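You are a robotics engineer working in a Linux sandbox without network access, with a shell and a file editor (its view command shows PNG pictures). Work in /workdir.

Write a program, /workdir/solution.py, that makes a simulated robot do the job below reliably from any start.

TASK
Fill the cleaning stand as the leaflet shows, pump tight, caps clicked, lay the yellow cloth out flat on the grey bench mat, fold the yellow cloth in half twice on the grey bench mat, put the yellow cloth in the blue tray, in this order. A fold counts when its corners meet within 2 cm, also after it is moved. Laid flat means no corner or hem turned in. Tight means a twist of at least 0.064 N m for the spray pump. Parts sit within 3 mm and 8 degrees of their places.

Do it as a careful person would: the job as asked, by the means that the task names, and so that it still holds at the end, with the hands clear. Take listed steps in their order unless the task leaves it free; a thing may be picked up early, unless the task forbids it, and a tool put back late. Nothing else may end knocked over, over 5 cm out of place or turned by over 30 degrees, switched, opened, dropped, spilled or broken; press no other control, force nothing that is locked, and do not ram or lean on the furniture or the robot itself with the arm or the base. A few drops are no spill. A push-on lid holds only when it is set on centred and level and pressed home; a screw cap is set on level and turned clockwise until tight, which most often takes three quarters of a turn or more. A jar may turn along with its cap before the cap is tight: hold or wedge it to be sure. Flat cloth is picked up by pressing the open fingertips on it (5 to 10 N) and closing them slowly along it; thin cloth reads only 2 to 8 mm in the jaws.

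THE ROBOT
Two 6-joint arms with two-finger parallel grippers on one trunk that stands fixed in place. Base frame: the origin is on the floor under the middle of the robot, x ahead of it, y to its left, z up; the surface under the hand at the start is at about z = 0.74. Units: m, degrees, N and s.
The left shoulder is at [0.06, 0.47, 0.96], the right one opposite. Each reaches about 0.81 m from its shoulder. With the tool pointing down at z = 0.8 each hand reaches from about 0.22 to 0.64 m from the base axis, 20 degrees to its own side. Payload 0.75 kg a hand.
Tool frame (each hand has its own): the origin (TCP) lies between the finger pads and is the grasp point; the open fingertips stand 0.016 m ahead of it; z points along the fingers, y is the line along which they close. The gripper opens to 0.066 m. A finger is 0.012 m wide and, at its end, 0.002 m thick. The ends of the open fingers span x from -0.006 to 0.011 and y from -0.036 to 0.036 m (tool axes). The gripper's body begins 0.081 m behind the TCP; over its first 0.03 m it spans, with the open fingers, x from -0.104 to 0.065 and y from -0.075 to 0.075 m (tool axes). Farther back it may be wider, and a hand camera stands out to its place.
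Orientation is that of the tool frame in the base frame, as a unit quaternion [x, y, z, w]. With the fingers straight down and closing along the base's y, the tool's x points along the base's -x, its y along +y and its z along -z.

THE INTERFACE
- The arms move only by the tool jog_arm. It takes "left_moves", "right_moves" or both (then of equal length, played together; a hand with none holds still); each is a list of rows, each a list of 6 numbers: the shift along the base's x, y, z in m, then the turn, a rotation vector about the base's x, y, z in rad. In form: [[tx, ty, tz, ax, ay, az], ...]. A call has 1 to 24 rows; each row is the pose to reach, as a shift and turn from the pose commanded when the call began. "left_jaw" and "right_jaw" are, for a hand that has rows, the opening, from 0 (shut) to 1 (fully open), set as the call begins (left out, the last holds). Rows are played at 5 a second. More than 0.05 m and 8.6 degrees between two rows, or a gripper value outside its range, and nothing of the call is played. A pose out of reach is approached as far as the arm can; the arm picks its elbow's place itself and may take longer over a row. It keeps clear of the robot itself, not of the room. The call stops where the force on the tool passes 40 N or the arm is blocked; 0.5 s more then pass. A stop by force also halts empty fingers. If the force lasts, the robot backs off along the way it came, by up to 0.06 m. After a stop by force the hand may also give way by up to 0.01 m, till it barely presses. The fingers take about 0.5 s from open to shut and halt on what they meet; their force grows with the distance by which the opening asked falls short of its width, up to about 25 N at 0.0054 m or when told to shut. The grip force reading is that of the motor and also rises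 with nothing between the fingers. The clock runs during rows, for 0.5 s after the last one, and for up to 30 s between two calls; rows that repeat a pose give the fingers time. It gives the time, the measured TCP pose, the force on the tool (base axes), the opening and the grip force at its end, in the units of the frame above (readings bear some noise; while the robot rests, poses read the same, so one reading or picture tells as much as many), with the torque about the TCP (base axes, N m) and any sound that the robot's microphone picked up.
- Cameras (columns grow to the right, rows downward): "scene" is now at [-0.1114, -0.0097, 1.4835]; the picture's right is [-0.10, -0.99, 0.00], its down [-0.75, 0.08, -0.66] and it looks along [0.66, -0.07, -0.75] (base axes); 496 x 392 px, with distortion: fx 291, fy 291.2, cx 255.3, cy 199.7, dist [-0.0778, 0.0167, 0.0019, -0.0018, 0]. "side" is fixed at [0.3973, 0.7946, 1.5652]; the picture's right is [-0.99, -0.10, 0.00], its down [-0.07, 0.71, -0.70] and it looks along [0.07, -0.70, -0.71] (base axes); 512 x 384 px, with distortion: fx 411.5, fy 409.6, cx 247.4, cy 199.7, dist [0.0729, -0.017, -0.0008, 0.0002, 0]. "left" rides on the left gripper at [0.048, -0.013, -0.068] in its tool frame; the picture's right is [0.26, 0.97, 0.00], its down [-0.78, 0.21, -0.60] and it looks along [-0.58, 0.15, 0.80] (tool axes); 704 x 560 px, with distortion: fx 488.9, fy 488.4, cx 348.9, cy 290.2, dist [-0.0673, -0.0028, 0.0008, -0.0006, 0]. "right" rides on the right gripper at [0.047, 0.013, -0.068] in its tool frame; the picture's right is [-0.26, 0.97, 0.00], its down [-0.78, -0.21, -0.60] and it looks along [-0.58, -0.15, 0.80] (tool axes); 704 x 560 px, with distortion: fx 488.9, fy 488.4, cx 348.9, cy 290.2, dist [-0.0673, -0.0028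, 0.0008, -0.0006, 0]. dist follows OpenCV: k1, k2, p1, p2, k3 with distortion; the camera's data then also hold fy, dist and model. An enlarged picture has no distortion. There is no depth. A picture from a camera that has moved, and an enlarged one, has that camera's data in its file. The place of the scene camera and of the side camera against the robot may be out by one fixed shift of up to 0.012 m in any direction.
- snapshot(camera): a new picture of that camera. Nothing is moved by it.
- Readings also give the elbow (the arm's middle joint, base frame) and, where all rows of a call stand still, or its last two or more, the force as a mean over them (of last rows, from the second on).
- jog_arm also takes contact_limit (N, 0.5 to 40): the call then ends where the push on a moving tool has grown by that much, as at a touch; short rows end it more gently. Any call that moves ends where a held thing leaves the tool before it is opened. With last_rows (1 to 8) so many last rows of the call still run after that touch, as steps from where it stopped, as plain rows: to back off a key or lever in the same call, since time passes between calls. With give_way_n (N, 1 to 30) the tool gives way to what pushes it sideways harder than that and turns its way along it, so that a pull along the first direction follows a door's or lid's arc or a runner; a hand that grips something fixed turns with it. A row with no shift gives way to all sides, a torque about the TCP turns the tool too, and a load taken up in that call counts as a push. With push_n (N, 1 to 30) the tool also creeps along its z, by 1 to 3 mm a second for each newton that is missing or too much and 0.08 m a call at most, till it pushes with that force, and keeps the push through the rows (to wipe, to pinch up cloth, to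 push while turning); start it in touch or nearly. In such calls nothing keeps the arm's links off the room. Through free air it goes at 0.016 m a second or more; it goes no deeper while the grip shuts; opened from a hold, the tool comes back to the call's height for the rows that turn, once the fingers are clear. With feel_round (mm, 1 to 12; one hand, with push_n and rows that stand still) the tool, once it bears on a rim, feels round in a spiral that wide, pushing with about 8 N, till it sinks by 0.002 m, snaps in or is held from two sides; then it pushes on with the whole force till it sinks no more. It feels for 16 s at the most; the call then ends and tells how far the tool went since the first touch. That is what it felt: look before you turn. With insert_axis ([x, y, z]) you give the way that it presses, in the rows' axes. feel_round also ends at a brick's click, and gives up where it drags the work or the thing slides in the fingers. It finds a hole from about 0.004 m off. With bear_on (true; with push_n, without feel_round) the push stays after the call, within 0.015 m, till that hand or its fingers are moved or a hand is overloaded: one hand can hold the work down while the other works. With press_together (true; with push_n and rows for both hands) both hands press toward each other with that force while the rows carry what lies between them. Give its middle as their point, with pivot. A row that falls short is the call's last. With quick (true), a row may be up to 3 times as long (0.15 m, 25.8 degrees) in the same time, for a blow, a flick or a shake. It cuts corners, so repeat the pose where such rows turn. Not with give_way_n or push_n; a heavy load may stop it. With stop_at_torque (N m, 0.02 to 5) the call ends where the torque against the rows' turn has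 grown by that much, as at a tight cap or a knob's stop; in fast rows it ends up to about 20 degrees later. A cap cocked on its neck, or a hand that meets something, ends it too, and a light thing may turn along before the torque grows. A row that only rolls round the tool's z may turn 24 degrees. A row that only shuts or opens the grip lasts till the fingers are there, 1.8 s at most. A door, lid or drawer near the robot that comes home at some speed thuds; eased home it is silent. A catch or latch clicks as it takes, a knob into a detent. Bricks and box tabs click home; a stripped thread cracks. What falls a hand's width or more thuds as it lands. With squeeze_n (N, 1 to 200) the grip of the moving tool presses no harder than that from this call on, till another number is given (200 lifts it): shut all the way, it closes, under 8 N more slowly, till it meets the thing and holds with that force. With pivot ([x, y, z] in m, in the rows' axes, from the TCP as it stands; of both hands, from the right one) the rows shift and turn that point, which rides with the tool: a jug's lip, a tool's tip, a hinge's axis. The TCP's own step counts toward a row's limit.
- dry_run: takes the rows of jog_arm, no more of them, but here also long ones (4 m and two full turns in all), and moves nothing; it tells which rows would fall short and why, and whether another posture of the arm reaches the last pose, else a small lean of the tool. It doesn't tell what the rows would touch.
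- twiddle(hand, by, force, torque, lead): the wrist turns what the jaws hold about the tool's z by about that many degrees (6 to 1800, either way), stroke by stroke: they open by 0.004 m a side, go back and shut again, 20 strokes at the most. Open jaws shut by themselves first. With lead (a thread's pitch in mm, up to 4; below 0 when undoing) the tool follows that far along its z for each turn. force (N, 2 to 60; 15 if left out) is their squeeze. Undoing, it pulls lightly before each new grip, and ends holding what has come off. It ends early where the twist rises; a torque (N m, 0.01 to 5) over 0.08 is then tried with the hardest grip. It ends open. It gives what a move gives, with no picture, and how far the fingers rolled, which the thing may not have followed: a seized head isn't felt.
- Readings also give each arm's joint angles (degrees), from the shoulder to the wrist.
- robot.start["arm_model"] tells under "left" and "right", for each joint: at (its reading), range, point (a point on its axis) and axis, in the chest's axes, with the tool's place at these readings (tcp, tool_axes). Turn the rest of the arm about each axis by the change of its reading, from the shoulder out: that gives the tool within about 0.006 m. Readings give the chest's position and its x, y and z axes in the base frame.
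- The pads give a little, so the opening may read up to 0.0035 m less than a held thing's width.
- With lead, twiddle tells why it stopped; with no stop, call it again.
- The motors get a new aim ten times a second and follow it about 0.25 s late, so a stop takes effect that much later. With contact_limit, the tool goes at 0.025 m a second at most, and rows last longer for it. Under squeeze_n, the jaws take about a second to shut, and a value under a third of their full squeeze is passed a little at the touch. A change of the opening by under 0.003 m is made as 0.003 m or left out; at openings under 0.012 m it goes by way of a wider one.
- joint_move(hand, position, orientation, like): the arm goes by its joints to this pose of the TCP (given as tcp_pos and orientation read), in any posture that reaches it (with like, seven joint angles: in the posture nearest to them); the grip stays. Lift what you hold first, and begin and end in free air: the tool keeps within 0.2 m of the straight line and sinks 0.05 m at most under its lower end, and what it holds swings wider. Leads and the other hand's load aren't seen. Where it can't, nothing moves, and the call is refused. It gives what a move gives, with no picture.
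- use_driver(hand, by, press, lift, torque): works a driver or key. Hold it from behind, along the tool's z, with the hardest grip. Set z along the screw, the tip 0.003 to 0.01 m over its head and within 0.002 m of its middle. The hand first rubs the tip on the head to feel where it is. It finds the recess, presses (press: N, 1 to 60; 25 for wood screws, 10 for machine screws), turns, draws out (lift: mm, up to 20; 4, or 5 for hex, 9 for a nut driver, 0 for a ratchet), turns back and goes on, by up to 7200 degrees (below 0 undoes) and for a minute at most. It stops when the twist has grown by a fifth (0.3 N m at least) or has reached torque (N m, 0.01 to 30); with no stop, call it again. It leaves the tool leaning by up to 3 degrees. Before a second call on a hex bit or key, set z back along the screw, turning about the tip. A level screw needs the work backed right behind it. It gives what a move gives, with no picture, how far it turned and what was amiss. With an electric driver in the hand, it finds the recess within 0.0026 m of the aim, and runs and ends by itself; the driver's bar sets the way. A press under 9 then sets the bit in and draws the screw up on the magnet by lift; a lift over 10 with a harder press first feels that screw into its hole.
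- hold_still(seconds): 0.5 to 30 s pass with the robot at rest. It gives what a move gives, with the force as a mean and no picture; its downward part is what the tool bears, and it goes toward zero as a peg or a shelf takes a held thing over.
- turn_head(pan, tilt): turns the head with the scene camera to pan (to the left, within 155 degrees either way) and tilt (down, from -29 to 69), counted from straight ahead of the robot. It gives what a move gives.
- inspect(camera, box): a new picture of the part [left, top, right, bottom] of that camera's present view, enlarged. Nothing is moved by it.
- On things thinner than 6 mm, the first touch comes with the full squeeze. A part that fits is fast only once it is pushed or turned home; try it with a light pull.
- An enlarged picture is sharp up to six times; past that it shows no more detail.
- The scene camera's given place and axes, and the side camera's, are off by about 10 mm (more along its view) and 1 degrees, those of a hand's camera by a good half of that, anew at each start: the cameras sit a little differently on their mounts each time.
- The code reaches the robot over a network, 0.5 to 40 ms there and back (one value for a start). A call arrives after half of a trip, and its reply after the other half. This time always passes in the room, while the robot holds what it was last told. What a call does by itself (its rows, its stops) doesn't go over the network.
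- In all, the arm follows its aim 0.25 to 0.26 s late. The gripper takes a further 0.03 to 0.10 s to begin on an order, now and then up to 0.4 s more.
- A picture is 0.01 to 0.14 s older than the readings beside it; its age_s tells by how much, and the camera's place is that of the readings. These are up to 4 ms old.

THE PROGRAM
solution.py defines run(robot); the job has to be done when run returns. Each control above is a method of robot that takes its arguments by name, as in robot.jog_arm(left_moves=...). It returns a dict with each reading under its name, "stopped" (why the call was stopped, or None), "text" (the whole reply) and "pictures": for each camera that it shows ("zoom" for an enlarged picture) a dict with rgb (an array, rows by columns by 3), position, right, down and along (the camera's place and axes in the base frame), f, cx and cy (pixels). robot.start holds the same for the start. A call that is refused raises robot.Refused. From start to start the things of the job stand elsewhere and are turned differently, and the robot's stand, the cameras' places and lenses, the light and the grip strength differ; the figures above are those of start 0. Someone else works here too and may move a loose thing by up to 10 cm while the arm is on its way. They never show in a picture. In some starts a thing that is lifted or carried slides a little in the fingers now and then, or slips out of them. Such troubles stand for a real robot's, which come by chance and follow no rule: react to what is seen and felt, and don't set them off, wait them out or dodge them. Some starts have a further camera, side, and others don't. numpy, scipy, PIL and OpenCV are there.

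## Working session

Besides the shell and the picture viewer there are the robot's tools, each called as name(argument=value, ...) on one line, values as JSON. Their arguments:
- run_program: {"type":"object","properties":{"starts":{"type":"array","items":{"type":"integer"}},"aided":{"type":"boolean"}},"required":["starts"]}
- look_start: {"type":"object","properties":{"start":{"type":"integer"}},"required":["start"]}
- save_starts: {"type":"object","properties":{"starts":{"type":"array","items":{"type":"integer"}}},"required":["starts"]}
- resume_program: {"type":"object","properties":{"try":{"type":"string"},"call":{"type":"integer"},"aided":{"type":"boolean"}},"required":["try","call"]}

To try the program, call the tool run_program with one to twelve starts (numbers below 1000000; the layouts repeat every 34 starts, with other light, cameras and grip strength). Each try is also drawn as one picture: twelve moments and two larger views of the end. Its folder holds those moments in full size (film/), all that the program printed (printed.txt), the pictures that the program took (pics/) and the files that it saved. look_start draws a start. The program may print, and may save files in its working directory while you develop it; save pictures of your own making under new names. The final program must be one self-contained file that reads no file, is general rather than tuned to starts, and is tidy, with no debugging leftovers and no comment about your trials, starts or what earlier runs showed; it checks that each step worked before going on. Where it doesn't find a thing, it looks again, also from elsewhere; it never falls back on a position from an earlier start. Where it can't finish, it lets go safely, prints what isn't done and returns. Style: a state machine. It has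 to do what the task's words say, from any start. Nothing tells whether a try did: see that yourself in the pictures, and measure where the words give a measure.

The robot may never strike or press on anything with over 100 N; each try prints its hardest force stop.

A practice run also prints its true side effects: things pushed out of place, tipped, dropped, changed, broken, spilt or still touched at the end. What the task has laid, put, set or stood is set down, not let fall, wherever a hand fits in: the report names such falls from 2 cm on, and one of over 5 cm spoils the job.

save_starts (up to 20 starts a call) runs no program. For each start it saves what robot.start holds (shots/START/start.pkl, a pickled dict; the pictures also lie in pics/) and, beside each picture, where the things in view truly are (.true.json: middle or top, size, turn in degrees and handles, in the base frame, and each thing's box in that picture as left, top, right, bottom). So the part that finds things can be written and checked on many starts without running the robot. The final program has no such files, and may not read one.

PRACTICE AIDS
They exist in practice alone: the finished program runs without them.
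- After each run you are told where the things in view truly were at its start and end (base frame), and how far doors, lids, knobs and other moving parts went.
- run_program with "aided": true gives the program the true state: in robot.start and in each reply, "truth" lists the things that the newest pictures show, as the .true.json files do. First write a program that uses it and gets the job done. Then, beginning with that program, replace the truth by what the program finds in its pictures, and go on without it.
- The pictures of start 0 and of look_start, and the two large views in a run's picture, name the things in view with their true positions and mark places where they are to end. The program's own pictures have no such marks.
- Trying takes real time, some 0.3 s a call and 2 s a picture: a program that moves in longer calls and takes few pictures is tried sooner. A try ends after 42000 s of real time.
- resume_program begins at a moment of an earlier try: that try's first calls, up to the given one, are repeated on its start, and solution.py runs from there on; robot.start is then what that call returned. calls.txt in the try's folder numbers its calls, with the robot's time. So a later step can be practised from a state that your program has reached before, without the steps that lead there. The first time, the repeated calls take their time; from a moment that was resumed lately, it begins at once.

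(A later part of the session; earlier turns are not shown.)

```bash
cd /workdir; cat parts/p65_bench.py; grep -n "def home_in" -A32 parts/p60_see.py parts/p55_things.py parts/p50_shapes.py | cut -d- -f3- | cut -c1-140; grep -n "^PARKED\|^HOVER" -A1 parts/*.py
```

```text
# ---------------------------------------------------------------- the bench

PARKED = {"left": Pose([0.22, 0.56, 1.05], tool_down(0)), "right": Pose([0.24, -0.52, 1.05], tool_down(0))}
# Viewpoints round the stand: x from the stand, y, z and the hand's yaw in degrees.
VIEWPOINTS = {"left": [(-0.20, 0.46, 0.97, -50), (-0.30, 0.34, 1.03, -80), (-0.26, 0.17, 0.96, -5),
                       (-0.08, 0.10, 0.96, 60), (-0.07, 0.34, 0.99, -55)],
              "right": [(-0.07, -0.12, 0.96, 40), (-0.08, -0.12, 1.08, 120), (-0.07, -0.30, 0.96, 120),
                        (-0.23, -0.30, 1.02, 30), (-0.29, -0.14, 0.98, 70)]}
IN_REACH = np.min([length((CELLS - SHOULDER[hand])[..., :2]) for hand in HANDS], 0) < 0.76


class Bench:
    """Where the things on the bench are, and how much room there is between them."""

    def __init__(self, cell):
        self.cell = cell
        self.things = {}
        self.mounted = set()
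        self.glimpses = []  # pictures from a hand's camera that may show what has gone amiss
        self.mat = np.ones(CELLS.shape[:2], bool)
        self.heap = np.zeros(CELLS.shape[:2])

    def survey(self):
        """Look round the stand with all cameras, calibrate them, and find everything."""
        cell = self.cell
        cell.call("turn_head", pan=3, tilt=50)
        wide = cell.view("scene")
        self.learn_greys([wide])
        guess = search(*FIXTURES["stand"], [wide], find_mat([wide]))[2]
        if not guess:
            raise Trouble("the stand is not in sight")
        stand = at_height(guess.pose.p, TABLE + 0.03)
        views = [cell.view("scene", stand + [-0.1, 0, 0], 0.27), cell.view("scene", stand + [0.1, -0.04, 0.08], 0.22)]
        views += self.look_round(stand)
        self.learn_greys(views[2:])
        support = cell.calibration.solve(views)
        if any(sum(count >= 12 for view, count in zip(views, support) if view.camera == camera) < least
               for camera, least in (("scene", 1), ("left", 3), ("right", 3))):
            raise Trouble("the cameras do not see enough of the same features")
        wide.pose = cell.calibration.camera_pose("scene", wide.basis)
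        for view in views + [wide]:
            cell.hide_arms(view)
        self.mat = find_mat([wide])
        self.things = {"leaflet": find_leaflet(cell.calibration.landmarks, at_height(stand, TABLE), self.mat, wide)}
        views += self.overview()
        for name in list(FIXTURES) + list(PARTS):
            if not self.locate(name, views) and name in ("stand", "tray"):
                raise Trouble(f"the {name} is not in sight")
        self.level()

    def learn_greys(self, views):
        """Note the colour cast and brightness of the cameras that took these pictures."""
        for camera in {view.camera for view in views}:
            seen = np.concatenate([bench_colours(view, view.rgb) for view in views if view.camera == camera])
            green = seen[:, 1:2].clip(10)
            self.cell.greys[camera] = np.median(seen / green, 0).clip(0.1) * np.median(green)

    def level(self):
        """Correct all heights so that the upright things stand on the bench."""
        rise = np.median([thing.pose.p[2] - TABLE for name, thing in self.things.items()
                          if name not in ("leaflet", "post", "dust brush") and thing.pose.R[2, 2] > 0.9])
        self.cell.calibration.rise += rise
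        for thing in self.things.values():
            thing.pose = thing.pose.shifted(-UP * rise)

    def look_round(self, target):
        """Pictures of a place from both hands' cameras, taken from all sides."""
        cell, views, ahead = self.cell, [], np.clip(target[0], 0.47, 0.62)
        for spots in zip(*VIEWPOINTS.values()):
            cell.move_both({hand: looking_at(hand, [ahead + x, y, z], yaw * DEG, target + [0.02, 0, 0.02])
                            for hand, (x, y, z, yaw) in zip(VIEWPOINTS, spots)}, 0.045, dict.fromkeys(HANDS, JAW_SPAN))
            views += [cell.view(hand) for hand in HANDS]
        cell.move_both(PARKED, 0.045)
        return views

    def mat_point(self, ahead, right):
        """The point of the mat that far from its near left corner."""
        cells = CELLS[self.mat]
        return np.array([cells[:, 0].min() + ahead, cells[:, 1].max() - right, TABLE])

    def overview(self):
        """Enlarged pictures of the whole mat; they also tell where the cloth lies."""
        views = [self.cell.view("scene", self.mat_point(0.21, right), 0.2) for right in (0.14, 0.44, 0.72)]
        self.mark_cloth(views)
        return views

    def mark_cloth(self, views):
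        cloth = ndimage.binary_opening(votes(views, CELLS, 8, 0, "yellow") > 0.4)
        self.heap = np.minimum(0.006 * cloth + ndimage.distance_transform_edt(cloth) * CELL, 0.055)

    def open_cells(self, but, margin):
        """The cells on the mat and within a margin round it on which no other thing is known to stand."""
        allowed = ndimage.binary_dilation(self.mat, iterations=round(margin / CELL)) & IN_REACH
        for name, thing in self.things.items():
            if name == "leaflet":
                local = thing.pose.local(CELLS)
                allowed &= (local[..., 2] > 0) | (np.abs(local[..., 1]) > LEAFLET.size[1] / 2)
            elif name != but and {name, but} - {"block", "post", "dust brush"}:
                allowed &= ~ndimage.binary_fill_holes(thing.distance(CELLS + UP * 0.011) < 0.004)
        return allowed

    def others(self, *but):
        return [thing for name, thing in self.things.items() if name not in but]

    def locate(self, name, views, margin=0.016):
        """Search the views for a thing, in each way that it may rest; returns whether it was found."""
        shape, *rests = FIXTURES[name] if name in FIXTURES else (PARTS[name].shape, *PARTS[name].rests)
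        allowed, matches = self.open_cells(name, margin), []
        for rest in rests:
            colour, edges, thing = search(shape, rest, views, allowed, self.others(name, "post"))
            if colour > 0.2 and edges > 0.33 or name == "tray" and colour > 0.4:
                matches.append((edges * colour ** 0.3, thing))
                if edges > 0.6:
                    break
        if not matches:
            self.things.pop(name, None)
            return False
        thing = self.things[name] = max(matches, key=lambda match: match[0])[1]
        if name == "dust brush" and "block" in self.things and "post" not in self.things:
            block = self.things["block"].pose.p
            self.things["post"] = Thing(POST, Pose(at_height(2 * block - thing.pose.p, TABLE), np.eye(3)))
        return True

    def find_again(self, name):
        """Search for a thing round its last place; where it is hidden or found about there, it counts as unmoved."""
        known = self.things[name]
        found = self.locate(name, [self.cell.view("scene", known.pose.p, 0.25)])
        if not found or length(self.things[name].pose.p - known.pose.p) < 0.008:
            self.things[name] = known

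    def forget(self, name):
        self.things.pop(name, None)
        self.mounted.discard(name)
        for rider in [rider for rider in self.mounted if MOUNTS[rider][0] == name]:
            self.forget(rider)

    def on_seat(self, name, seat, more_views=()):
        """The part, as the cameras see it on or about its seat, and the share of its edges that show."""
        views = list(more_views) + [self.cell.view("scene", seat.p + UP * 0.04, 0.07)]
        thing, others, axis = Thing(PARTS[name].shape, seat), self.others(name), seat.R[:, 2]
        take_best(thing, views, twists(np.outer(np.arange(-8 if name == "spray pump" else -2, 9) * MM, axis)), others)
        edges = fit_edges(thing, views, wobble(1 * MM, 1.5 * MM, 2.5 * DEG), others)
        if edges < 0.6:
            other, leans = Thing(thing.shape, seat), np.arange(-32, 33, 4)[:, None] * DEG
            take_best(other, views, grid_of(twists(np.outer(np.arange(0, 26, 3) * MM, axis)), *(
                twists(turns=leans * way, about=axis * entry_of(name)) for way in np.eye(3)[:2])), others, 2 * MM)
            rival = fit_edges(other, views, wobble(2 * MM, 2 * MM, 3 * DEG), others)
            if rival > edges + 0.08:
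                thing, edges = other, rival
        colour = colour_share(name, thing, views, others)
        note("  on seat", name, edges, colour)
        return thing, edges if edges > 0.7 or colour is None or colour > 0.15 else 0.0

    def seat(self, name):
        return seat_of(name, self.things[MOUNTS[name][0]])

    def has_seat(self, name):
        return MOUNTS[name][0] in self.mounted | {"stand"}

    def is_by_seat(self, name):
        thing = self.things[name]
        return self.has_seat(name) and not is_lying(thing) and length(thing.pose.p - self.seat(name).p) < 0.04

    def locate_on_seat(self, name, views):
        """Look whether a part is on its seat, be it ever so badly."""
        if not self.has_seat(name):
            return False
        thing, edges = self.on_seat(name, self.seat(name))
        if edges < 0.58 or (colour_share(name, thing, views, self.others()) or 0) < 0.25:
            return False
        self.things[name] = thing
        if sits_right(name, thing, self.seat(name)):
            self.mounted.add(name)
        return True

    def refresh_fixtures(self, views):
        """Search for the stand and the block where they no longer show; what they bear goes along with them."""
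        for name, riders in (("stand", self.mounted), ("block", {"post"})):
            known = self.things.get(name)
            if known and fit_edges(Thing(known.shape, known.pose), views, table_freedom(known, 2 * MM), self.others(name)) < 0.4:
                riders = {rider: self.things.pop(rider) for rider in riders & self.things.keys()}
                self.locate(name, views)
                move = self.things.setdefault(name, known).pose * known.pose.inverse()
                note("  fixture", name, known.pose.offset_to(self.things[name].pose) * 1e3)
                self.things.update({rider: Thing(thing.shape, move * thing.pose) for rider, thing in riders.items()})

    def refresh(self, more_views=()):
        """Check that the things are where they were, and search for those that are not."""
        views, self.glimpses = self.overview() + self.glimpses + list(more_views), []
        self.refresh_fixtures(views)
        for name in PARTS:
            if name in self.things:
                thing, others = Thing(PARTS[name].shape, self.things[name].pose), self.others(name)
                share = colour_share(name, thing, views, others)
                if share is not None and share < 0.3 and fit_edges(thing, views, table_freedom(thing, 2 * MM), others) < 0.45:
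                    note("  gone", name, share)
                    self.forget(name)
        for name in MOUNTS:
            if name not in self.things and not self.locate_on_seat(name, views):
                self.locate(name, views, 0.05 if len(views) > 3 else 0.016)

    def room(self, points, ignore=()):
        """How far each of the points keeps from the things and the robot's body."""
        heap = cell_values(self.heap, points) * ("cloth" not in ignore)
        room = np.where(heap > 0, np.maximum(points[:, 2] - TABLE - heap, 0.004), 1.0)
        room = np.minimum(room, length(np.maximum(points[:, ::2] - PLATFORM_EDGE, 0)))
        for name, thing in self.things.items():
            if name not in ignore:
                room = np.minimum(room, thing.distance(points))
        return room

    def arm_room(self, hand, pose, width, ignore=()):
        """How far the arm keeps from everything; the fingers may come nearer than the rest, and reach the table."""
        points = arm_skin(hand, pose, width)
        fingers, rest = points[:len(FINGER_SKIN)], points[len(FINGER_SKIN):]
        if "leaflet" in self.things:
            rest = rest[(rest[:, 2] < TABLE + 0.18) | (self.things["leaflet"].distance(rest) < 0.05)]
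        room = min(self.room(fingers, ignore).min(), 3 * (fingers[:, 2].min() - TABLE) + 0.008)
        return min(room, self.room(rest, ignore).min() - 0.006, rest[:, 2].min() - TABLE - 0.01) if len(rest) else room


parts/p60_see.py:115:def home_in(thing, views, others=(), reach=6 * MM):
    """Fit a resting thing that is known to about that reach; returns the share of its edges that show."""
    take_best(thing, views, level_search(reach, max(1.0 * MM, reach / 7)), others, reach / 3)
    if is_lying(thing):
        take_best(thing, views, twists(np.outer(np.arange(-18, 19) * MM, thing.pose.R[:, 2] * [1, 1, 0])), others)
    if isinstance(thing.shape, Slab) or is_lying(thing):
        step = min(1.5 * DEG, 1.2 * MM / thing.shape.radius)
        take_best(thing, views, grid_of(yaw_search(thing, 7 * step, step), level_search(2 * MM, 1 * MM)), others)
    return fit_edges(thing, views, table_freedom(thing, 3 * MM), others)


def is_lying(thing):
    return abs(thing.pose.R[2, 2]) < 0.7


def yaw_search(thing, reach, step):
    return twists(turns=np.outer(np.arange(-reach, reach + step / 2, step), UP),
                  about=thing.pose.R[:, 2] * thing.shape.height * 0.7)


def best_heading(thing, pivot, views, others):
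    """The lying thing, turned about the pivot and shifted a little to where its edges show best."""
    def trial(yaw):
        choice = Thing(thing.shape, Pose(pivot, rot_z(yaw)) * thing.pose.shifted(-pivot))
        tries = grid_of(yaw_search(choice, 8 * DEG, 4 * DEG), level_search(10 * MM, 2.5 * MM))
        return take_best(choice, views, tries, others, 2 * MM), choice

    choices = [choice for _, choice in sorted(map(trial, np.arange(0, 360, 20) * DEG), key=lambda pair: -pair[0])[:4]]
    return max(choices, key=lambda choice: home_in(choice, views, others, 3 * MM))


def sharpest(views, point, count):
    """The views that show the point, the sharpest first."""
parts/p65_bench.py:3:PARKED = {"left": Pose([0.22, 0.56, 1.05], tool_down(0)), "right": Pose([0.24, -0.52, 1.05], tool_down(0))}
parts/p65_bench.py-4-# Viewpoints round the stand: x from the stand, y, z and the hand's yaw in degrees.
--
parts/p70_plan.py:3:HOVER = Pose([0.018, 0, -0.06], np.eye(3))
parts/p70_plan.py-4-PICKING_GAPS, LEAVING_GAPS = (0.02, 0.008), (0.009,)
```

```bash
cd /workdir/runs; for s in 527 514 523 529 512 517 519 524 525 530; do echo -n "$s: "; tail -46 044_start$s/calls.txt | awk 'NR>1{printf "%s%.1f ",substr($4,1,1)=="j"?($4=="joint_move"?"J":""):substr($4,1,1),$2-p} {p=$2}'; echo; done; cat /workdir/parts/p70_plan.py | sed -n '/def route/,$p'
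```

```text
527: 1.1 1.4 4.2 s0.0 i0.0 3.2 s0.1 i0.0 2.8 s0.1 1.1 1.3 1.3 0.7 0.9 1.6 1.1 1.1 J0.8 2.7 2.8 5.3 0.9 1.1 1.0 1.1 1.3 2.2 s0.0 i0.1 2.2 0.7 1.3 1.1 0.8 0.7 1.3 2.4 s0.0 i0.1 3.8 s0.0 2.8 J0.7 3.8 
514: 1.2 0.9 1.1 1.3 4.0 s0.0 i0.0 3.6 s0.0 i0.1 2.7 s0.0 1.2 1.3 1.1 0.7 1.1 1.7 1.3 1.1 2.7 2.7 5.4 0.7 1.1 0.9 1.1 1.3 2.6 s0.0 i0.0 2.4 0.8 1.3 1.1 0.7 1.3 2.6 s0.0 i0.0 3.4 s0.0 2.8 J0.7 3.4 
523: 1.1 1.4 4.0 s0.0 i0.1 3.4 s0.1 i0.0 2.8 s0.0 1.2 1.4 1.2 0.7 1.0 1.8 1.3 1.4 J0.7 2.6 3.0 5.3 0.8 1.1 1.0 1.1 1.4 2.5 s0.1 i0.0 2.7 0.7 1.4 1.1 0.8 0.7 1.4 2.5 s0.1 i0.1 3.4 s0.0 2.8 J0.8 3.3 
529: 1.3 4.2 s0.1 i0.1 3.6 s0.0 i0.1 2.8 s0.1 1.2 1.3 1.2 0.7 0.8 0.9 1.5 1.8 1.2 J0.8 2.5 2.8 5.4 0.7 1.1 1.0 1.1 1.4 2.6 s0.0 i0.1 2.6 0.9 1.3 1.2 0.7 0.8 1.3 2.6 s0.1 i0.0 3.5 s0.0 2.8 J0.8 3.4 
512: 0.9 1.1 1.6 4.4 s0.0 i0.1 3.3 s0.1 i0.0 2.8 s0.0 1.2 1.3 1.1 0.8 0.9 1.3 1.4 1.1 2.7 3.0 5.3 0.7 1.2 0.9 1.1 1.3 2.6 s0.0 i0.1 2.6 0.7 1.4 1.2 0.7 0.8 1.3 2.5 s0.0 i0.1 3.4 s0.0 2.8 J0.7 3.4 
517: 0.9 1.6 1.3 4.2 s0.0 i0.1 3.4 s0.0 i0.0 2.8 s0.0 1.2 1.3 1.1 0.8 0.9 1.1 1.1 1.1 2.8 3.1 5.4 0.7 1.1 0.9 1.2 1.3 2.6 s0.0 i0.1 2.6 0.7 1.4 1.2 0.7 0.7 1.3 2.6 s0.0 i0.1 3.6 s0.0 2.7 J0.8 3.5 
519: 1.5 1.3 4.2 s0.0 i0.0 3.6 s0.0 i0.0 2.8 s0.0 1.1 1.3 1.1 0.8 0.9 1.4 1.3 1.1 J0.8 2.7 2.7 5.3 0.8 1.1 0.9 1.3 1.3 2.5 s0.0 i0.1 2.6 0.9 1.3 1.1 0.7 0.7 1.3 2.6 s0.0 i0.0 3.6 s0.0 2.8 J0.7 3.5 
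524: 0.9 1.1 1.4 4.0 s0.0 i0.0 3.4 s0.0 i0.1 2.7 s0.0 1.2 1.3 0.9 0.7 1.0 1.3 1.3 1.1 2.7 3.0 5.3 0.7 1.1 0.9 1.2 1.3 2.5 s0.0 i0.1 2.6 0.7 1.3 1.1 0.8 0.7 1.3 2.5 s0.0 i0.1 3.4 s0.0 2.7 J0.8 3.3 
525: 1.1 0.9 1.2 1.4 4.2 s0.0 i0.0 3.5 s0.0 i0.0 2.8 s0.0 1.2 1.3 1.1 0.8 0.9 1.3 1.3 1.2 2.8 2.7 5.4 0.7 1.9 1.0 1.1 1.3 2.6 s0.0 i0.0 2.6 1.0 1.3 1.1 0.7 1.4 2.5 s0.0 i0.1 3.4 s0.0 2.8 J0.7 3.4 
530: 0.9 2.0 1.3 4.2 s0.0 i0.0 3.5 s0.0 i0.0 2.7 s0.1 1.1 1.3 1.2 0.7 0.9 1.5 1.3 1.1 J0.8 2.5 2.7 5.4 0.7 1.1 0.9 1.1 1.3 2.6 s0.0 i0.0 2.7 0.7 1.3 1.1 0.7 1.3 2.6 s0.0 i0.0 3.6 s0.0 2.8 J0.7 3.3 
    def route(self, hand, start, goal, width, load=None, step=0.04):
        """Poses that go up as far as is needed, across, and down to the goal; load is the grip on a part."""
        cargo = load.held.world(load.part.skin) if load else np.zeros((0, 3))
        ignore, lowest = [load.name] if load else [], np.r_[cargo, finger_skin(width)]

        def room(pose):
            own, carried = self.bench.arm_room(hand, pose, width, ignore), pose.world(cargo)
            return min(own, self.bench.room(carried, ignore).min(), carried[:, 2].min() - TABLE) if load else own

        def needed_room(pose):
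            return min(0.016, *(least + 0.4 * length(pose.p - end.p) for end, least in zip((start, goal), at_ends)))

        at_ends = [min(room(pose), 0.016) - 0.003 for pose in (start, goal)]
        for level in np.arange(0.02, 0.3, 0.02):
            tops = [pulled_in(hand, pose.shifted(UP * max(0, TABLE + level - pose.world(lowest)[:, 2].min())))
                    for pose in (start, goal)]
            if any(room(pose) < least for end, top, least in zip((start, goal), tops, at_ends)
                   for pose in straight(hand, end, top, 0.015)):
                continue
            for way in (straight, by_joints):
                crossing = way(hand, *tops, 0.015)
                if (all(within_reach(hand, pose, 10 * DEG) for pose in crossing)
                        and all(room(pose) > needed_room(pose) for pose in crossing)):
                    legs = [straight(hand, start, tops[0], 0.03), way(hand, *tops, step), straight(hand, tops[1], goal, 0.03)]
                    return [leg for leg, (a, b) in zip(legs, ((start, tops[0]), tops, (tops[1], goal)))
                            if leg is legs[1] or length(a.p - b.p) > 0.002]
        raise Trouble(f"the {hand} hand finds no clear route")
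```

```bash
cd /workdir; sed -n 1,114p parts/p60_see.py; sed -n '/^def sharpest/,$p' parts/p60_see.py; grep -n "tray" parts/p55_things.py; cat dev/e20.py; cat dev/mk.py
```

```text
# ---------------------------------------------------------------- finding things

HUES = {"blue": (-0.47, 0.36, 0.13), "navy": (-0.25, 0.21, 0.1), "green": (-0.57, -0.42, 0.18),
        "orange": (0.74, -1.05, 0.25), "red": (0.9, -0.25, 0.22), "wood": (0.25, -0.31, 0.1),
        "yellow": (0.16, -1.0, 0.3)}
DARKNESS = {"dark": (-0.35, -0.7), "black": (-0.65, -1.05)}
CELL = 0.004
CELLS = np.stack(np.meshgrid(np.arange(0.14, 0.76, CELL), np.arange(-0.68, 0.68, CELL), [TABLE], indexing="ij"), -1)[:, :, 0]
MID_BENCH = CELLS[35:120:2, 80:260:2].reshape(-1, 3)


def cell_values(grid, points):
    """The values that a map of the bench's cells has under these points."""
    index = np.clip(np.rint((points[..., :2] - CELLS[0, 0, :2]) / CELL).astype(int), 0, np.array(grid.shape) - 1)
    return grid[index[..., 0], index[..., 1]]


def ramp(values, low, high):
    return np.clip((values - low) / (high - low), 0, 1)


def bench_colours(view, rgb):
    """The colours that a picture shows on the middle of the bench, most of which is grey mat."""
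    pixels = view.project(MID_BENCH)
    return view.pick(rgb, pixels[view.shows(pixels)])


def tones(view):
    """Redness, blueness and brightness of each pixel, as logarithms against the grey mat."""
    if "tones" not in view.cache:
        rgb = cv2.GaussianBlur((view.rgb * (128 / view.greys.get(view.camera, 128))).astype(np.float32), (0, 0), 0.8)
        seen = bench_colours(view, rgb)
        seen = seen[(seen.mean(1) > 70) & (np.ptp(seen, axis=1) < 0.22 * seen.mean(1))]
        mat = np.median(seen, 0) if len(seen) > 20 else np.full(3, 128, np.float32)
        red, green, blue = cv2.split(np.log(rgb / mat + 0.04))
        view.cache["tones"] = np.dstack([red - green, blue - green, np.maximum(np.maximum(red, green), blue)])
    return view.cache["tones"]


def likeness(tone, colour):
    """How well, from 0 to 1, these tones match that colour."""
    redness, blueness, bright = np.moveaxis(tone, -1, 0)
    if colour in HUES:
        red, blue, spread = HUES[colour]
        off = ((redness - red) ** 2 + (blueness - blue) ** 2) / (2 * spread ** 2)
        return np.exp(-off ** 2) * ramp(bright, -1.5, -1.1)
    tint = np.hypot(redness, blueness)
    if colour in DARKNESS:
        return ramp(bright, *DARKNESS[colour]) * ramp(tint, 0.5, 0.3)
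    brightness = {"white": ramp(bright, 0.08, 0.3), "grey": ramp(bright, -0.7, -0.4),
                  "dim": ramp(bright, 0, -0.2) * ramp(bright, -1.0, -0.7)}
    return brightness[colour] * ramp(tint, 0.2, 0.1)


def votes(views, cells, z, radius, colour):
    """For each of the cells, the share of the views that see that colour at that height over it."""
    total, count = np.zeros(cells.shape[:2]), np.full(cells.shape[:2], 0.1 + 0.02 * len(views))
    for view in views:
        points = cells + UP * z * MM
        if radius:
            points = points + unit((view.pose.p - cells) * [1, 1, 0]) * radius * MM
        pixels = view.project(points)
        shown = view.shows(pixels, 2)
        total[shown] += likeness(view.pick(tones(view), pixels[shown]), colour)
        count += shown
    return (total / count).astype(np.float32)


def likely_poses(rest, views, allowed, count):
    """The allowed places where a resting thing's colours show best, as (score, pose); blanks count on open ground only."""
    border = int(max(np.hypot(*spot[:2]) for spot in rest.spots + rest.blanks) * MM / CELL) + 2
    window = tuple(slice(max(0, along.min() - border), along.max() + border) for along in np.nonzero(allowed))
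    cells, allowed = CELLS[window], allowed[window]
    maps = {kind: votes(views, cells, *kind) for kind in {spot[2:] for spot in rest.spots}}

    ground = ndimage.binary_erosion(allowed, iterations=3, border_value=1) | ~ndimage.binary_fill_holes(allowed)

    def mean_of(spots, yaw, weight=1):
        shifts = [rot_z(yaw) @ [x, y, 0] * MM / CELL for x, y, *_ in spots]
        return np.mean([cv2.warpAffine(maps[spot[2:]] * weight, np.float32([[1, 0, -shift[1]], [0, 1, -shift[0]]]),
                                       allowed.shape[::-1]) for spot, shift in zip(spots, shifts)], 0)

    groups = [[spot for spot in rest.spots if spot[4] == colour] for colour in {spot[4] for spot in rest.spots}]
    scores = np.array([np.prod([mean_of(group, yaw) for group in groups], 0) ** (1 / len(groups))
                       - mean_of(rest.blanks, yaw, ground) for yaw in rest.yaws])
    best = cv2.GaussianBlur(scores.max(0), (0, 0), 0.8) * allowed
    peaks = np.argwhere((best == ndimage.maximum_filter(best, 7)) & (best > 0.08))
    peaks = peaks[np.argsort(-best[tuple(peaks.T)])[:count]]
    return [(best[i, j], Pose(cells[i, j], rot_z(rest.yaws[scores[:, i, j].argmax()])) * rest.pose) for i, j in peaks]


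def colour_share(name, thing, views, others=()):
    """How well a part's bands of colour show where it is supposed to be; None if they are out of sight."""
    found = []
    for view in views:
        for radius, z, colour in PARTS[name].bands:
            centre, axis = thing.point(z * MM), thing.pose.R[:, 2]
            point = (centre + unit(np.cross(axis, np.cross(view.pose.p - centre, axis))) * radius * MM)[None]
            if view.shows(view.project(point), 3)[0] and not thing.covered(point, view, others)[0]:
                found.append(likeness(view.pick(tones(view), view.project(point)), colour)[0])
    return np.mean(found) if found else None


def table_freedom(thing, shift):
    """How a thing that rests on the table may be off its supposed pose."""
    axis = thing.pose.R[:, 2]
    shifts = np.diag([shift, shift, 1.0 * MM])
    if is_lying(thing):
        return twists(shifts, [UP * 8 * DEG, np.cross(UP, axis) * 2 * DEG], axis * thing.shape.height * 0.6)
    if isinstance(thing.shape, Slab):
        return twists(shifts, [UP * 3 * DEG])
    return twists(shifts, np.eye(3)[:2] * 0.3 * DEG)


def sharpest(views, point, count):
    """The views that show the point, the sharpest first."""
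    showing = [view for view in views if view.shows(view.project(point[None]), 10)[0]]
    return sorted(showing, key=lambda view: view.pixel_size(point))[:count]


def search(shape, rest, views, allowed, others=(), count=3):
    """The best match for a resting thing on the allowed cells, as (colour score, share of edges, thing)."""
    found = []
    for score, pose in likely_poses(rest, views, allowed, count):
        if not found or score > 0.5 * found[0][0]:
            thing = Thing(shape, pose)
            near = sharpest(views, thing.point(shape.height / 2), 5)
            if is_lying(thing):
                thing = best_heading(thing, (pose * rest.pose.inverse()).p, near[:4], others)
            found.append((score, home_in(thing, near, others, 14 * MM if isinstance(shape, Slab) else 6 * MM), thing))
    return max(found, key=lambda match: match[0] * match[1], default=(0, 0, None))


def find_mat(views):
    """The cells of the grey mat, with what stands on it, as far as the robot's body does not hide them."""
    grey = ((votes(views, CELLS, 0, 0, "grey") > 0.5) & (CELLS[..., 0] > PLATFORM_EDGE[0] + 0.05)).astype(np.uint8)
    _, labels, stats, _ = cv2.connectedComponentsWithStats(cv2.morphologyEx(grey, cv2.MORPH_OPEN, np.ones((5, 5))))
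    if len(stats) < 2:
        raise Trouble("the grey mat is not in sight")
    cells = np.argwhere(labels == 1 + stats[1:, cv2.CC_STAT_AREA].argmax())
    near = cells[cells[:, 0] < cells[:, 0].min() + 0.25 / CELL]
    mat = np.zeros(grey.shape, bool)
    mat[int(np.percentile(near[:, 0], 0.6)):, near[:, 1].min():int(np.percentile(near[:, 1], 99.8)) + 1] = True
    return mat


def find_leaflet(landmarks, stand, mat, view):
    """The leaflet behind the stand: on the plane of most landmarks there, where the view shows print."""
    points = landmarks[(landmarks[:, 2] > TABLE + 0.03) & (length((landmarks - stand)[:, :2]) < 0.4)] - stand

    def support(plane):
        return np.sum(np.abs(points @ heading(plane[0]) - points[:, 2] * np.tan(LEAFLET_LEAN) - plane[1]) < 0.003)

    yaw, depth = max(itertools.product(np.arange(-30, 31) * DEG, np.arange(0.03, 0.26, 0.003)), key=support)
    R = rot_z(yaw) @ rot_y(LEAFLET_LEAN - np.pi / 2)
    middle = stand + heading(yaw) * depth + R @ (LEAFLET.size * [0.5, 0, -1])
    sides = np.arange(-0.5, 0.35, 0.003)
    sheet = middle + sides[:, None, None] * R[:, 1] + np.arange(-0.1, 0.08, 0.003)[:, None] * R[:, 0]
    busy = np.tanh(sample(length(np.concatenate(gradients(view, 1.0), 2)), view.project(sheet)) / 3).mean(1)
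    busy[sheet[:, 0, 1] > CELLS[mat][:, 1].max() + 0.02] = 0
    side = sides[ndimage.uniform_filter1d(busy, int(LEAFLET.size[1] / 0.003), mode="constant").argmax()]
    leaflet = Thing(LEAFLET, Pose(middle + side * R[:, 1], R))
    take_best(leaflet, [view], twists(np.outer(np.arange(-0.04, 0.02, 0.002), R[:, 1])))
    return leaflet


123:    "tray": (Tray((210, 210, 22), 14, spacing=6),
exec(open('/workdir/dev/e_common.py').read())
exec(open('/workdir/dev/e_probe.py').read())
def exp(robot):
    global JOB
    JOB=Job(robot)
    may=JOB.may_try; JOB.may_try=lambda a,n=None: may(a,n) and TAP.t<dict(unfold=1150,fold=1550,stow=1600).get(a,1450)
    JOB.run()
"""mk.py exp.py -> solution.py = parts + experiment (which defines exp(robot))"""
import sys,build
src=build.source().replace('def run(robot)','def run_job(robot)')
src+='\n\nimport sys,traceback,pickle,time\nsys.path.insert(0,"/workdir/dev")\nfrom harness import Tap\ncv2.setNumThreads(1)\n'+open(sys.argv[1]).read()+'''
def run(robot):
    global note,TAP
    TAP=Tap(robot); note=TAP.note
    try: exp(TAP)
    except Exception: note(traceback.format_exc())
    TAP.end()
'''
open('/workdir/solution.py','w').write(src); compile(src,'solution.py','exec')
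```

```bash
cd /workdir/dev; sed -n 120,130p ../parts/p55_things.py; grep -n "class Tray" -A24 ../parts/p5*.py | cut -d- -f3-; cat > e23.py <<'E'
exec(open('/workdir/dev/e_common.py').read())
exec(open('/workdir/dev/e_probe.py').read())
def exp(robot):
    global JOB
    JOB=J=Job(robot); J.survey(); b=J.bench
    def rep(tag):
        for n,t in (('tray','blue tray'),('block','drilled block')):
            if n in b.things and t in TAP.truth: note(tag,n,b.things[n].pose.p*1e3,bearing(b.things[n].pose.R[:,0])/DEG,'true',TAP.truth[t]['centre'])
        c=CELLS[b.mat]; note(tag,'mat',c.min(0)*1e3,c.max(0)*1e3)
    rep('surveyed'); b.find_again('tray'); rep('again')
E
python3 mk.py e23.py; cat harness.py | head -60
```

```text
    "block": (Slab((110, 48, 24), 4),
              Rest(UNTURNED, [(x, y, 22, 0, "wood") for x in (-46, 0, 46) for y in (-16, 16)],
                   [(x, y) for x in (-40, 40) for y in (-50, 50)] + [(-70, 0), (70, 0)], range(-180, 0, 5))),
    "tray": (Tray((210, 210, 22), 14, spacing=6),
             Rest(UNTURNED, [(x, y, 14, 0, "blue") for x in (-88, 0, 88) for y in (-88, 0, 88)],
                  around(124), range(-45, 45, 5))),
}
POST = Turned([(11, 0), (11, 64)])
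LEAFLET, LEAFLET_LEAN = Slab((282, 420, 4), 0, spacing=12), 20 * DEG


../parts/p50_shapes.py:128:class Tray(Slab):
    """A slab of which only the rim is in the way."""

    def distance(self, points):
        from_wall = np.abs(np.abs(points[..., :2]).max(-1) - self.size[0] / 2 + 0.003) - 0.003
        return np.hypot(np.maximum(from_wall, 0), np.maximum(points[..., 2] - self.height, 0))


class Thing:
    """A shape at a pose."""

    def __init__(self, shape, pose):
        self.shape, self.pose = shape, pose

    def point(self, height):
        return self.pose.world(UP * height)

    def distance(self, points):
        return self.shape.distance(self.pose.local(points))

    def edges(self, view, others=()):
        """The points of its edges that this view shows, and the edges' normals in the picture."""
        points, tangents = self.shape.edges(self.pose.local(view.pose.p))
        points, tangents = self.pose.world(points), tangents @ self.pose.R.T
        pixels = view.project(points)
"""Dev wrapper: logs calls and notes; used as solution.py's helper."""
import pickle,time,re,os,sys,traceback
import numpy as np
np.set_printoptions(precision=2,suppress=True,linewidth=220)
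class Tap:
    def __init__(s,robot):
        s.r=robot; s.Refused=robot.Refused; s.start=robot.start; s.n=0; s.t=0; s.f=open('log.pkl','wb'); s.txt=open('notes.txt','w'); s.truth={}; s.t0=time.time(); s.npic=0; s.tag=''
        s.keep('start',{},robot.start)
    def keep(s,name,k,r):
        for t in r.get('truth',[]): s.truth[t['name']]=t
        s.t=r.get('t',s.t); s.last=r
        e={a:b for a,b in r.items() if a!='pictures'}; e['pics']={c:{a:b for a,b in p.items() if a!='rgb'} for c,p in r['pictures'].items()}; e['n']=s.n; e['args']=k
        if name!='start':
            import cv2
            for c,p in r['pictures'].items():
                os.makedirs('img',exist_ok=True); cv2.imwrite('img/%04d.png'%s.n,p['rgb'][...,::-1],[cv2.IMWRITE_PNG_COMPRESSION,1])
        pickle.dump((name,e),s.f); s.f.flush()
        extra=[l for l in r.get('text','').split('\n') if not re.match(r"(t:|left[_ ]|right[_ ]|chest |head pan|taken|[\d.]+ times|truth)",l) and l.strip()]
        if name!='start' and (extra or r.get('stopped')): s.note('  <',name,r.get('stopped') or '','|',' / '.join(extra)[:300])
    def __getattr__(s,name):
        def f(**k):
            try: r=getattr(s.r,name)(**k)
            except s.Refused as e: s.note('  < REFUSED',name,e); raise
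            s.n+=1; s.keep(name,k,r); return r
        return f
    def note(s,*w): print('[%d %.0fs]'%(s.n,s.t),*w,file=s.txt,flush=True)
    def end(s): s.note('END wall %.0f cpu %.0f'%(time.time()-s.t0,time.process_time()))
def read_log(run):
    f=open(run+'/log.pkl','rb'); L=[]
    while True:
        try: L.append(pickle.load(f))
        except Exception: return L
```

run_program(starts=[527], aided=true)

```text
start 527: the program ran to its end; ended at 36 s after 26 calls; force stops 0; side effects: none; picture: runs/045_start527/film.png
truly, at the start (base frame, m): spray bottle middle [0.385, 0.347, 0.781], turned 96.0 degrees; swab tube middle [0.397, 0.189, 0.778], turned 99.0 degrees; dust blower middle [0.472, 0.377, 0.799], turned 67.0 degrees; dust brush middle [0.328, 0.253, 0.799], turned -101.0 degrees; spray pump middle [0.454, 0.092, 0.753], turned -116.0 degrees; blue cap middle [0.445, 0.167, 0.751], turned 9.0 degrees; green cap middle [0.388, 0.089, 0.748], turned 80.0 degrees; yellow cloth middle [0.527, -0.119, 0.761], its own corners [[0.512, -0.03, 0.743], [0.555, -0.118, 0.743], [0.626, -0.228, 0.744], [0.482, -0.084, 0.766]], 25% lying open; grey bench mat top [0.595, -0.07, 0.74], turned -90.0 degrees; care tray top [0.445, -0.382, 0.744], turned -90.0 degrees; drilled block middle [0.322, 0.223, 0.772], turned -101.0 degrees; blue tray middle [0.445, -0.382, 0.751], turned -90.0 degrees; leaflet middle [0.701, 0.153, 0.873], turned -101.0 degrees
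truly, at the end (base frame, m): spray bottle middle [0.385, 0.347, 0.781], turned 96.0 degrees; swab tube middle [0.397, 0.189, 0.778], turned 99.0 degrees; dust blower middle [0.472, 0.377, 0.799], turned 67.0 degrees; dust brush middle [0.328, 0.253, 0.799], turned -101.0 degrees; spray pump middle [0.454, 0.092, 0.753], turned -116.0 degrees; blue cap middle [0.445, 0.167, 0.751], turned 9.0 degrees; green cap middle [0.388, 0.089, 0.748], turned 80.0 degrees; yellow cloth middle [0.527, -0.119, 0.761], its own corners [[0.512, -0.03, 0.743], [0.555, -0.118, 0.743], [0.626, -0.228, 0.744], [0.482, -0.084, 0.766]], 25% lying open; grey bench mat top [0.595, -0.07, 0.74], turned -90.0 degrees; care tray top [0.445, -0.382, 0.744], turned -90.0 degrees; phone frame middle [0.345, 0.545, 0.756], turned -90.0 degrees; thumb nut middle [0.385, 0.707, 0.751], turned -90.0 degrees; glass back middle [0.45, 0.545, 0.753], turned -90.0 degrees; large parts board middle [0.464, 0.545, 0.746], turned -90.0 degrees; press bar middle [0.313, 0.795, 0.756], turned -90.0 degrees; blue tray middle [0.445, -0.382, 0.751], turned -90.0 degrees
```

```bash
cd /workdir/dev; cp ../out/final.py ../solution.py; cat ../runs/045_start527/notes.txt | cut -c1-260; ls ../runs/045_start527/img; cat dv.py
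```

```text
[25 24s]   rise -0.24390480659686187
[25 24s]   found [('blower', [-4.4, 2.1, -0.5]), (' brush', [-4.7, 1.7, -0.3]), ('en cap', [-3.9, 1.0, -0.1]), ('ue cap', [-4.2, 2.2, -0.1]), ('bottle', [-4.8, 2.5, -0.0]), ('y pump', [-4.1, 1.2, 0.3]), ('b tube', [-4.9, 2.1, -1.0])] missing set()
[25 24s] surveyed tray [ 441.58 -380.78  740.12] 0.04421065028338104 true [0.445, -0.382, 0.751]
[25 24s] surveyed block [317.43 224.75 739.18] -101.36861634078734 true [0.322, 0.223, 0.772]
[25 24s] surveyed mat [ 260. -516.  740.] [756. 388. 740.]
[26 24s] again tray [ 441.58 -380.78  740.12] 0.04421065028338104 true [0.445, -0.382, 0.751]
[26 24s] again block [317.43 224.75 739.18] -101.36861634078734 true [0.322, 0.223, 0.772]
[26 24s] again mat [ 260. -516.  740.] [756. 388. 740.]
[26 24s] END wall 117 cpu 14
0004.png
0005.png
0006.png
0008.png
0009.png
0011.png
0012.png
0014.png
0015.png
0017.png
0018.png
0020.png
0021.png
0023.png
0024.png
0025.png
0026.png
"""offline helpers: views from a run's log"""
import build,pickle,cv2,numpy as np
from harness import read_log
from mont import mont
sol=build.load(); globals().update({k:v for k,v in sol.__dict__.items() if not k.startswith('__')})
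class Run:
    def __init__(s,name,cal=None):
        s.dir='/workdir/runs/'+name; s.L=read_log(s.dir); s.cal=Calibration(); v=pickle.load(open(cal or s.dir+'/cal.pkl','rb')); s.cal.values=v[:30]; s.cal.rise=v[30:].sum()
        s.q=[]; q={}; s.T=[]; T={}; s.w=[]; w={}
        for n,e in s.L:
            for h in HANDS:
                if h+'_tcp_pos' in e: q[h]=read_joints(h,e); w[h]=e[h+'_grip_width']
            for t in e.get('truth',[]): T[t['name']]=t
            s.q.append(dict(q)); s.T.append(dict(T)); s.w.append(dict(w))
    def tool(s,n,h): return s.cal.tool_pose(h,s.q[n][h])
    def view(s,n):
        e=s.L[n][1]; cam=e['args']['camera']; p=dict(list(e['pics'].values())[0]); p['rgb']=np.ascontiguousarray(cv2.imread(s.dir+'/img/%04d.png'%n)[...,::-1])
        bs=given_pose(p) if cam=='scene' else s.q[n][cam]; return View(p,cam,bs,s.cal.camera_pose(cam,bs))
    def greys(s):
        if not hasattr(s,'_g'):
            s._g={}; b=Bench(type('C',(),dict(greys={}))); V=[masked(s,n) for n in s.shots()[:13]]
            if len(V)==13 and s.L[0][0]=='joint_move' or len(V)==13 and s.shots()[0]<6: b.learn_greys(V[:1]); b.learn_greys(V[3:]); s._g=b.cell.greys
        return s._g
    def shots(s): return [n for n,(name,e) in enumerate(s.L) if name in('snapshot','inspect')]
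def draw(im,v,pts,col=(0,0,255),closed=False,k=1):
    cv2.polylines(im,[np.rint(((v.project(np.asarray(pts))+0.5)*k-0.5)*16).astype(np.int32)],closed,col,1,cv2.LINE_AA,4)
def bgr(v,k=1,g=1):
    im=np.ascontiguousarray((255*(v.rgb[...,::-1]/255)**g).astype(np.uint8)); return im if k==1 else cv2.resize(im,None,fx=k,fy=k,interpolation=cv2.INTER_CUBIC)
def masked(R,n):
    v=R.view(n); P=[]
    for h in HANDS:
        p=arm_pieces(h,R.q[n][h]+R.cal.offsets(h),R.w[n][h]); P+=p[:6] if h==v.camera else p
    hide_pieces(v,[p-UP*R.cal.rise for p in P]); v.greys=R.greys(); return v
def dots(im,v,th,col=(0,0,255),k=1,others=()):
    for p in (v.project(th.edges(v,others)[0])+0.5)*k-0.5: cv2.circle(im,tuple(np.rint(p*16).astype(int)),10,col,-1,cv2.LINE_AA,4)

def shape_of(n): return PARTS[n].shape if n in PARTS else FIXTURES[n][0] if n in FIXTURES else POST if n=='post' else LEAFLET
def restored(f):
    b=Bench(None); d=pickle.load(open(f,'rb')); b.things={n:Thing(shape_of(n),Pose(*v)) for n,v in d['things'].items()}; b.mounted=d['mounted']; b.mat=d['mat']; b.heap=d['heap']; return b
```

```bash
cd /workdir/dev; cat > /tmp/w1.py <<'E'
from t_ev import *
import os
np.set_printoptions(precision=2,suppress=True,linewidth=240)
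shape,rest=FIXTURES['tray']
def show(R,n,st):
    b=restored(st); v=masked(R,n); t=np.array(R.T[n]['blue tray']['centre']); out=[]
    for score,pose in likely_poses(rest,[v],b.open_cells('tray',0.016),3):
        th=Thing(shape,pose); e=home_in(th,[v],b.others('tray','post'),14*MM)
        out.append('c%.2f e%.2f (%d,%d)'%(score,e,*((th.pose.p-t)[:2]*1e3)))
    print(R.dir[14:],n,'|',' | '.join(out),flush=True)
R=Run('045_start527'); show(R,26,R.dir+'/state/0025.pkl')
for d in sorted(glob.glob('/workdir/runs/043_start*')+glob.glob('/workdir/runs/036_start*')):
    R=None
    for l in open(d+'/notes.txt'):
        if 'STATE stow' in l:
            R=R or Run(d.split('/')[-1]); n=int(l[1:].split()[0]); st=[f for f in sorted(glob.glob(d+'/state/*')) if int(f[-8:-4])<=n][-1]
            show(R,n+1,st)
E
PYTHONPATH=.:$PYTHONPATH python3 /tmp/w1.py
```

```text
045_start527 26 | c0.88 e0.73 (-3,1) | c0.46 e0.08 (-24,27) | c0.46 e0.14 (-33,-18)
036_start147 666 | c0.79 e0.64 (1,0) | c0.58 e0.11 (-27,-23) | c0.37 e0.44 (-91,-1)
036_start180 722 | c0.78 e0.64 (-2,0) | c0.65 e0.15 (-26,-28) | c0.56 e0.13 (-8,-52)
036_start212 601 | c0.79 e0.62 (7,4) | c0.66 e0.14 (-14,-9) | c0.37 e0.36 (-71,3)
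036_start243 646 | c0.72 e0.48 (-6,-2) | c0.58 e0.59 (-97,0) | c0.49 e0.26 (-81,0)
036_start250 391 | c0.57 e0.59 (-1,4) | c0.53 e0.59 (-1,4) | c0.49 e0.15 (-90,-12)
036_start250 591 | c0.75 e0.67 (-1,5) | c0.59 e0.58 (-94,4) | c0.49 e0.37 (-36,4)
043_start207 566 | c0.67 e0.38 (-13,9) | c0.57 e0.17 (-27,-21) | c0.56 e0.16 (-88,-6)
043_start229 746 | c0.49 e0.20 (-107,7) | c0.48 e0.69 (-10,3) | c0.45 e0.16 (-106,-22)
043_start260 894 | c0.67 e0.61 (3,5) | c0.55 e0.19 (-20,-21) | c0.53 e0.14 (-77,-13)
043_start262 409 | c0.62 e0.68 (-10,0) | c0.55 e0.14 (-87,-6) | c0.53 e0.58 (-94,0)
043_start262 713 | c0.63 e0.63 (-10,0) | c0.55 e0.14 (-82,-6) | c0.54 e0.22 (-99,-6)
043_start262 906 | c0.59 e0.68 (-1,0) | c0.49 e0.42 (-38,0) | c0.49 e0.22 (-3,-52)
043_start266 767 | c0.70 e0.67 (0,7) | c0.58 e0.18 (-28,-16) | c0.49 e0.26 (0,-50)
043_start267 668 | c0.70 e0.54 (3,7) | c0.59 e0.14 (-20,-21) | c0.57 e0.18 (-80,-3)
043_start270 383 | c0.77 e0.67 (-4,0) | c0.62 e0.13 (-27,-28) | c0.58 e0.12 (-49,-9)
043_start271 552 | c0.75 e0.55 (-7,-1) | c0.58 e0.54 (-98,-1) | c0.49 e0.22 (-6,-65)
043_start278 574 | c0.78 e0.54 (0,1) | c0.65 e0.15 (-26,-20) | c0.59 e0.39 (-67,0)
```

```bash
cd /workdir/dev; grep -n "def around" -A4 ../parts/p55_things.py; cat > /tmp/w2.py <<'E'
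from t_ev import *
import os
np.set_printoptions(precision=2,suppress=True,linewidth=240)
S=[]
def keep(R,n,st):
    v=masked(R,n); t=R.T[n]['blue tray']
    S.append(dict(name='%s:%d'%(R.dir[14:].replace('_start',' '),n),pic=dict(list(R.L[n][1]['pics'].values())[0],rgb=v.rgb),pose=(v.pose.p,v.pose.R),hidden=v.hidden,greys=v.greys,st=st,true=np.array(t['centre']),yaw=t['yaw']))
R=Run('045_start527'); keep(R,26,R.dir+'/state/0025.pkl')
for d in sorted(glob.glob('/workdir/runs/043_start*')+glob.glob('/workdir/runs/036_start*')):
    R=None
    for l in open(d+'/notes.txt'):
        if 'STATE stow' in l or 'STATE spread' in l:
            R=R or Run(d.split('/')[-1]); n=int(l[1:].split()[0]); st=[f for f in sorted(glob.glob(d+'/state/*')) if int(f[-8:-4])<=n][-1]
            if n+1<len(R.L) and R.L[n+1][0]=='inspect': keep(R,n+1,st); S[-1]['name']+=l.split('STATE')[1][:7]
pickle.dump(S,open('/tmp/tray.pkl','wb')); print(len(S))
E
PYTHONPATH=.:$PYTHONPATH python3 /tmp/w2.py; cat > t_tray.py <<'E'
from t_ev import *
np.set_printoptions(precision=2,suppress=True,linewidth=240)
def trays():
    for s in pickle.load(open('/tmp/tray.pkl','rb')):
        v=s['view']=View(s['pic'],'scene',None,Pose(*s['pose'])); v.hidden=s['hidden']; v.greys=s['greys']; yield s
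if __name__=='__main__':
    ims=[];lab=[]
    for s in trays():
        if 'spread' in s['name']: continue
        v=s['view']; U,V=np.meshgrid(np.arange(170,-170,-1.5),np.arange(170,-220,-1.5)); P=at_height(s['true'],TABLE+0.014)+np.dstack([V,U,0*U])*MM
        px=v.project(P); T=sample(tones(v),px); L=likeness(T,'blue')
        ims.append(np.hstack([sample(bgr(v),px),np.repeat((L*255).astype(np.uint8)[...,None],3,2)])); lab.append(s['name'])
        ins=(abs(U)<90)&(abs(V)<90); print(s['name'],np.percentile(T[ins],[5,50,95],axis=0).T.ravel())
    cv2.imwrite('/tmp/m.png',mont(ims[:16],4,400,lab[:16]))
E
python3 t_tray.py
```

```text
16:def around(reach):
17-    return [(reach, 0), (-reach, 0), (0, reach), (0, -reach)]
18-
19-
20-def standing(shape, bands, foot=0):
40
045 527:26 [-0.5  -0.46 -0.42  0.35  0.37  0.38  0.08  0.23  0.27]
036 147:666 stow d [-0.5  -0.47 -0.42  0.34  0.36  0.38  0.05  0.22  0.27]
036 180:722 stow d [-0.5  -0.47  0.04 -0.03  0.36  0.38 -1.06  0.18  0.26]
036 212:601 stow d [-0.48 -0.46 -0.37  0.34  0.36  0.38 -0.09  0.11  0.22]
036 243:646 stow d [-0.51 -0.44  0.04 -0.05  0.36  0.37 -1.64 -0.09  0.17]
036 250:391 stow d [-0.47 -0.4   0.04 -0.04  0.32  0.37 -1.5  -0.06  0.22]
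036 250:591 stow d [-0.48 -0.41  0.03 -0.04  0.32  0.37 -1.5  -0.1   0.18]
043 207:566 stow d [-0.48 -0.43  0.04 -0.03  0.34  0.37 -1.35  0.07  0.21]
043 229:746 stow d [-0.51 -0.47  0.04 -0.06  0.34  0.36 -1.75  0.19  0.23]
043 260:894 stow d [-0.52 -0.48  0.01 -0.01  0.38  0.39 -1.25  0.11  0.23]
043 262:409 stow d [-0.49 -0.45  0.04 -0.05  0.35  0.38 -1.44  0.02  0.22]
043 262:713 stow d [-0.49 -0.45  0.03 -0.05  0.35  0.38 -1.41  0.03  0.22]
043 262:906 stow d [-0.49 -0.44  0.04 -0.05  0.35  0.38 -1.45  0.02  0.23]
043 266:767 stow d [-0.48 -0.46  0.04 -0.02  0.36  0.38 -1.01  0.21  0.31]
043 267:668 stow d [-0.5  -0.47  0.02 -0.02  0.36  0.38 -1.07  0.16  0.24]
043 270:383 stow d [-0.49 -0.45  0.02 -0.04  0.35  0.38 -1.24  0.15  0.25]
043 271:552 stow d [-0.52 -0.42  0.03 -0.03  0.35  0.39 -1.55 -0.07  0.23]
043 278:574 stow d [-0.49 -0.45  0.02 -0.02  0.36  0.38 -1.23  0.03  0.16]
```

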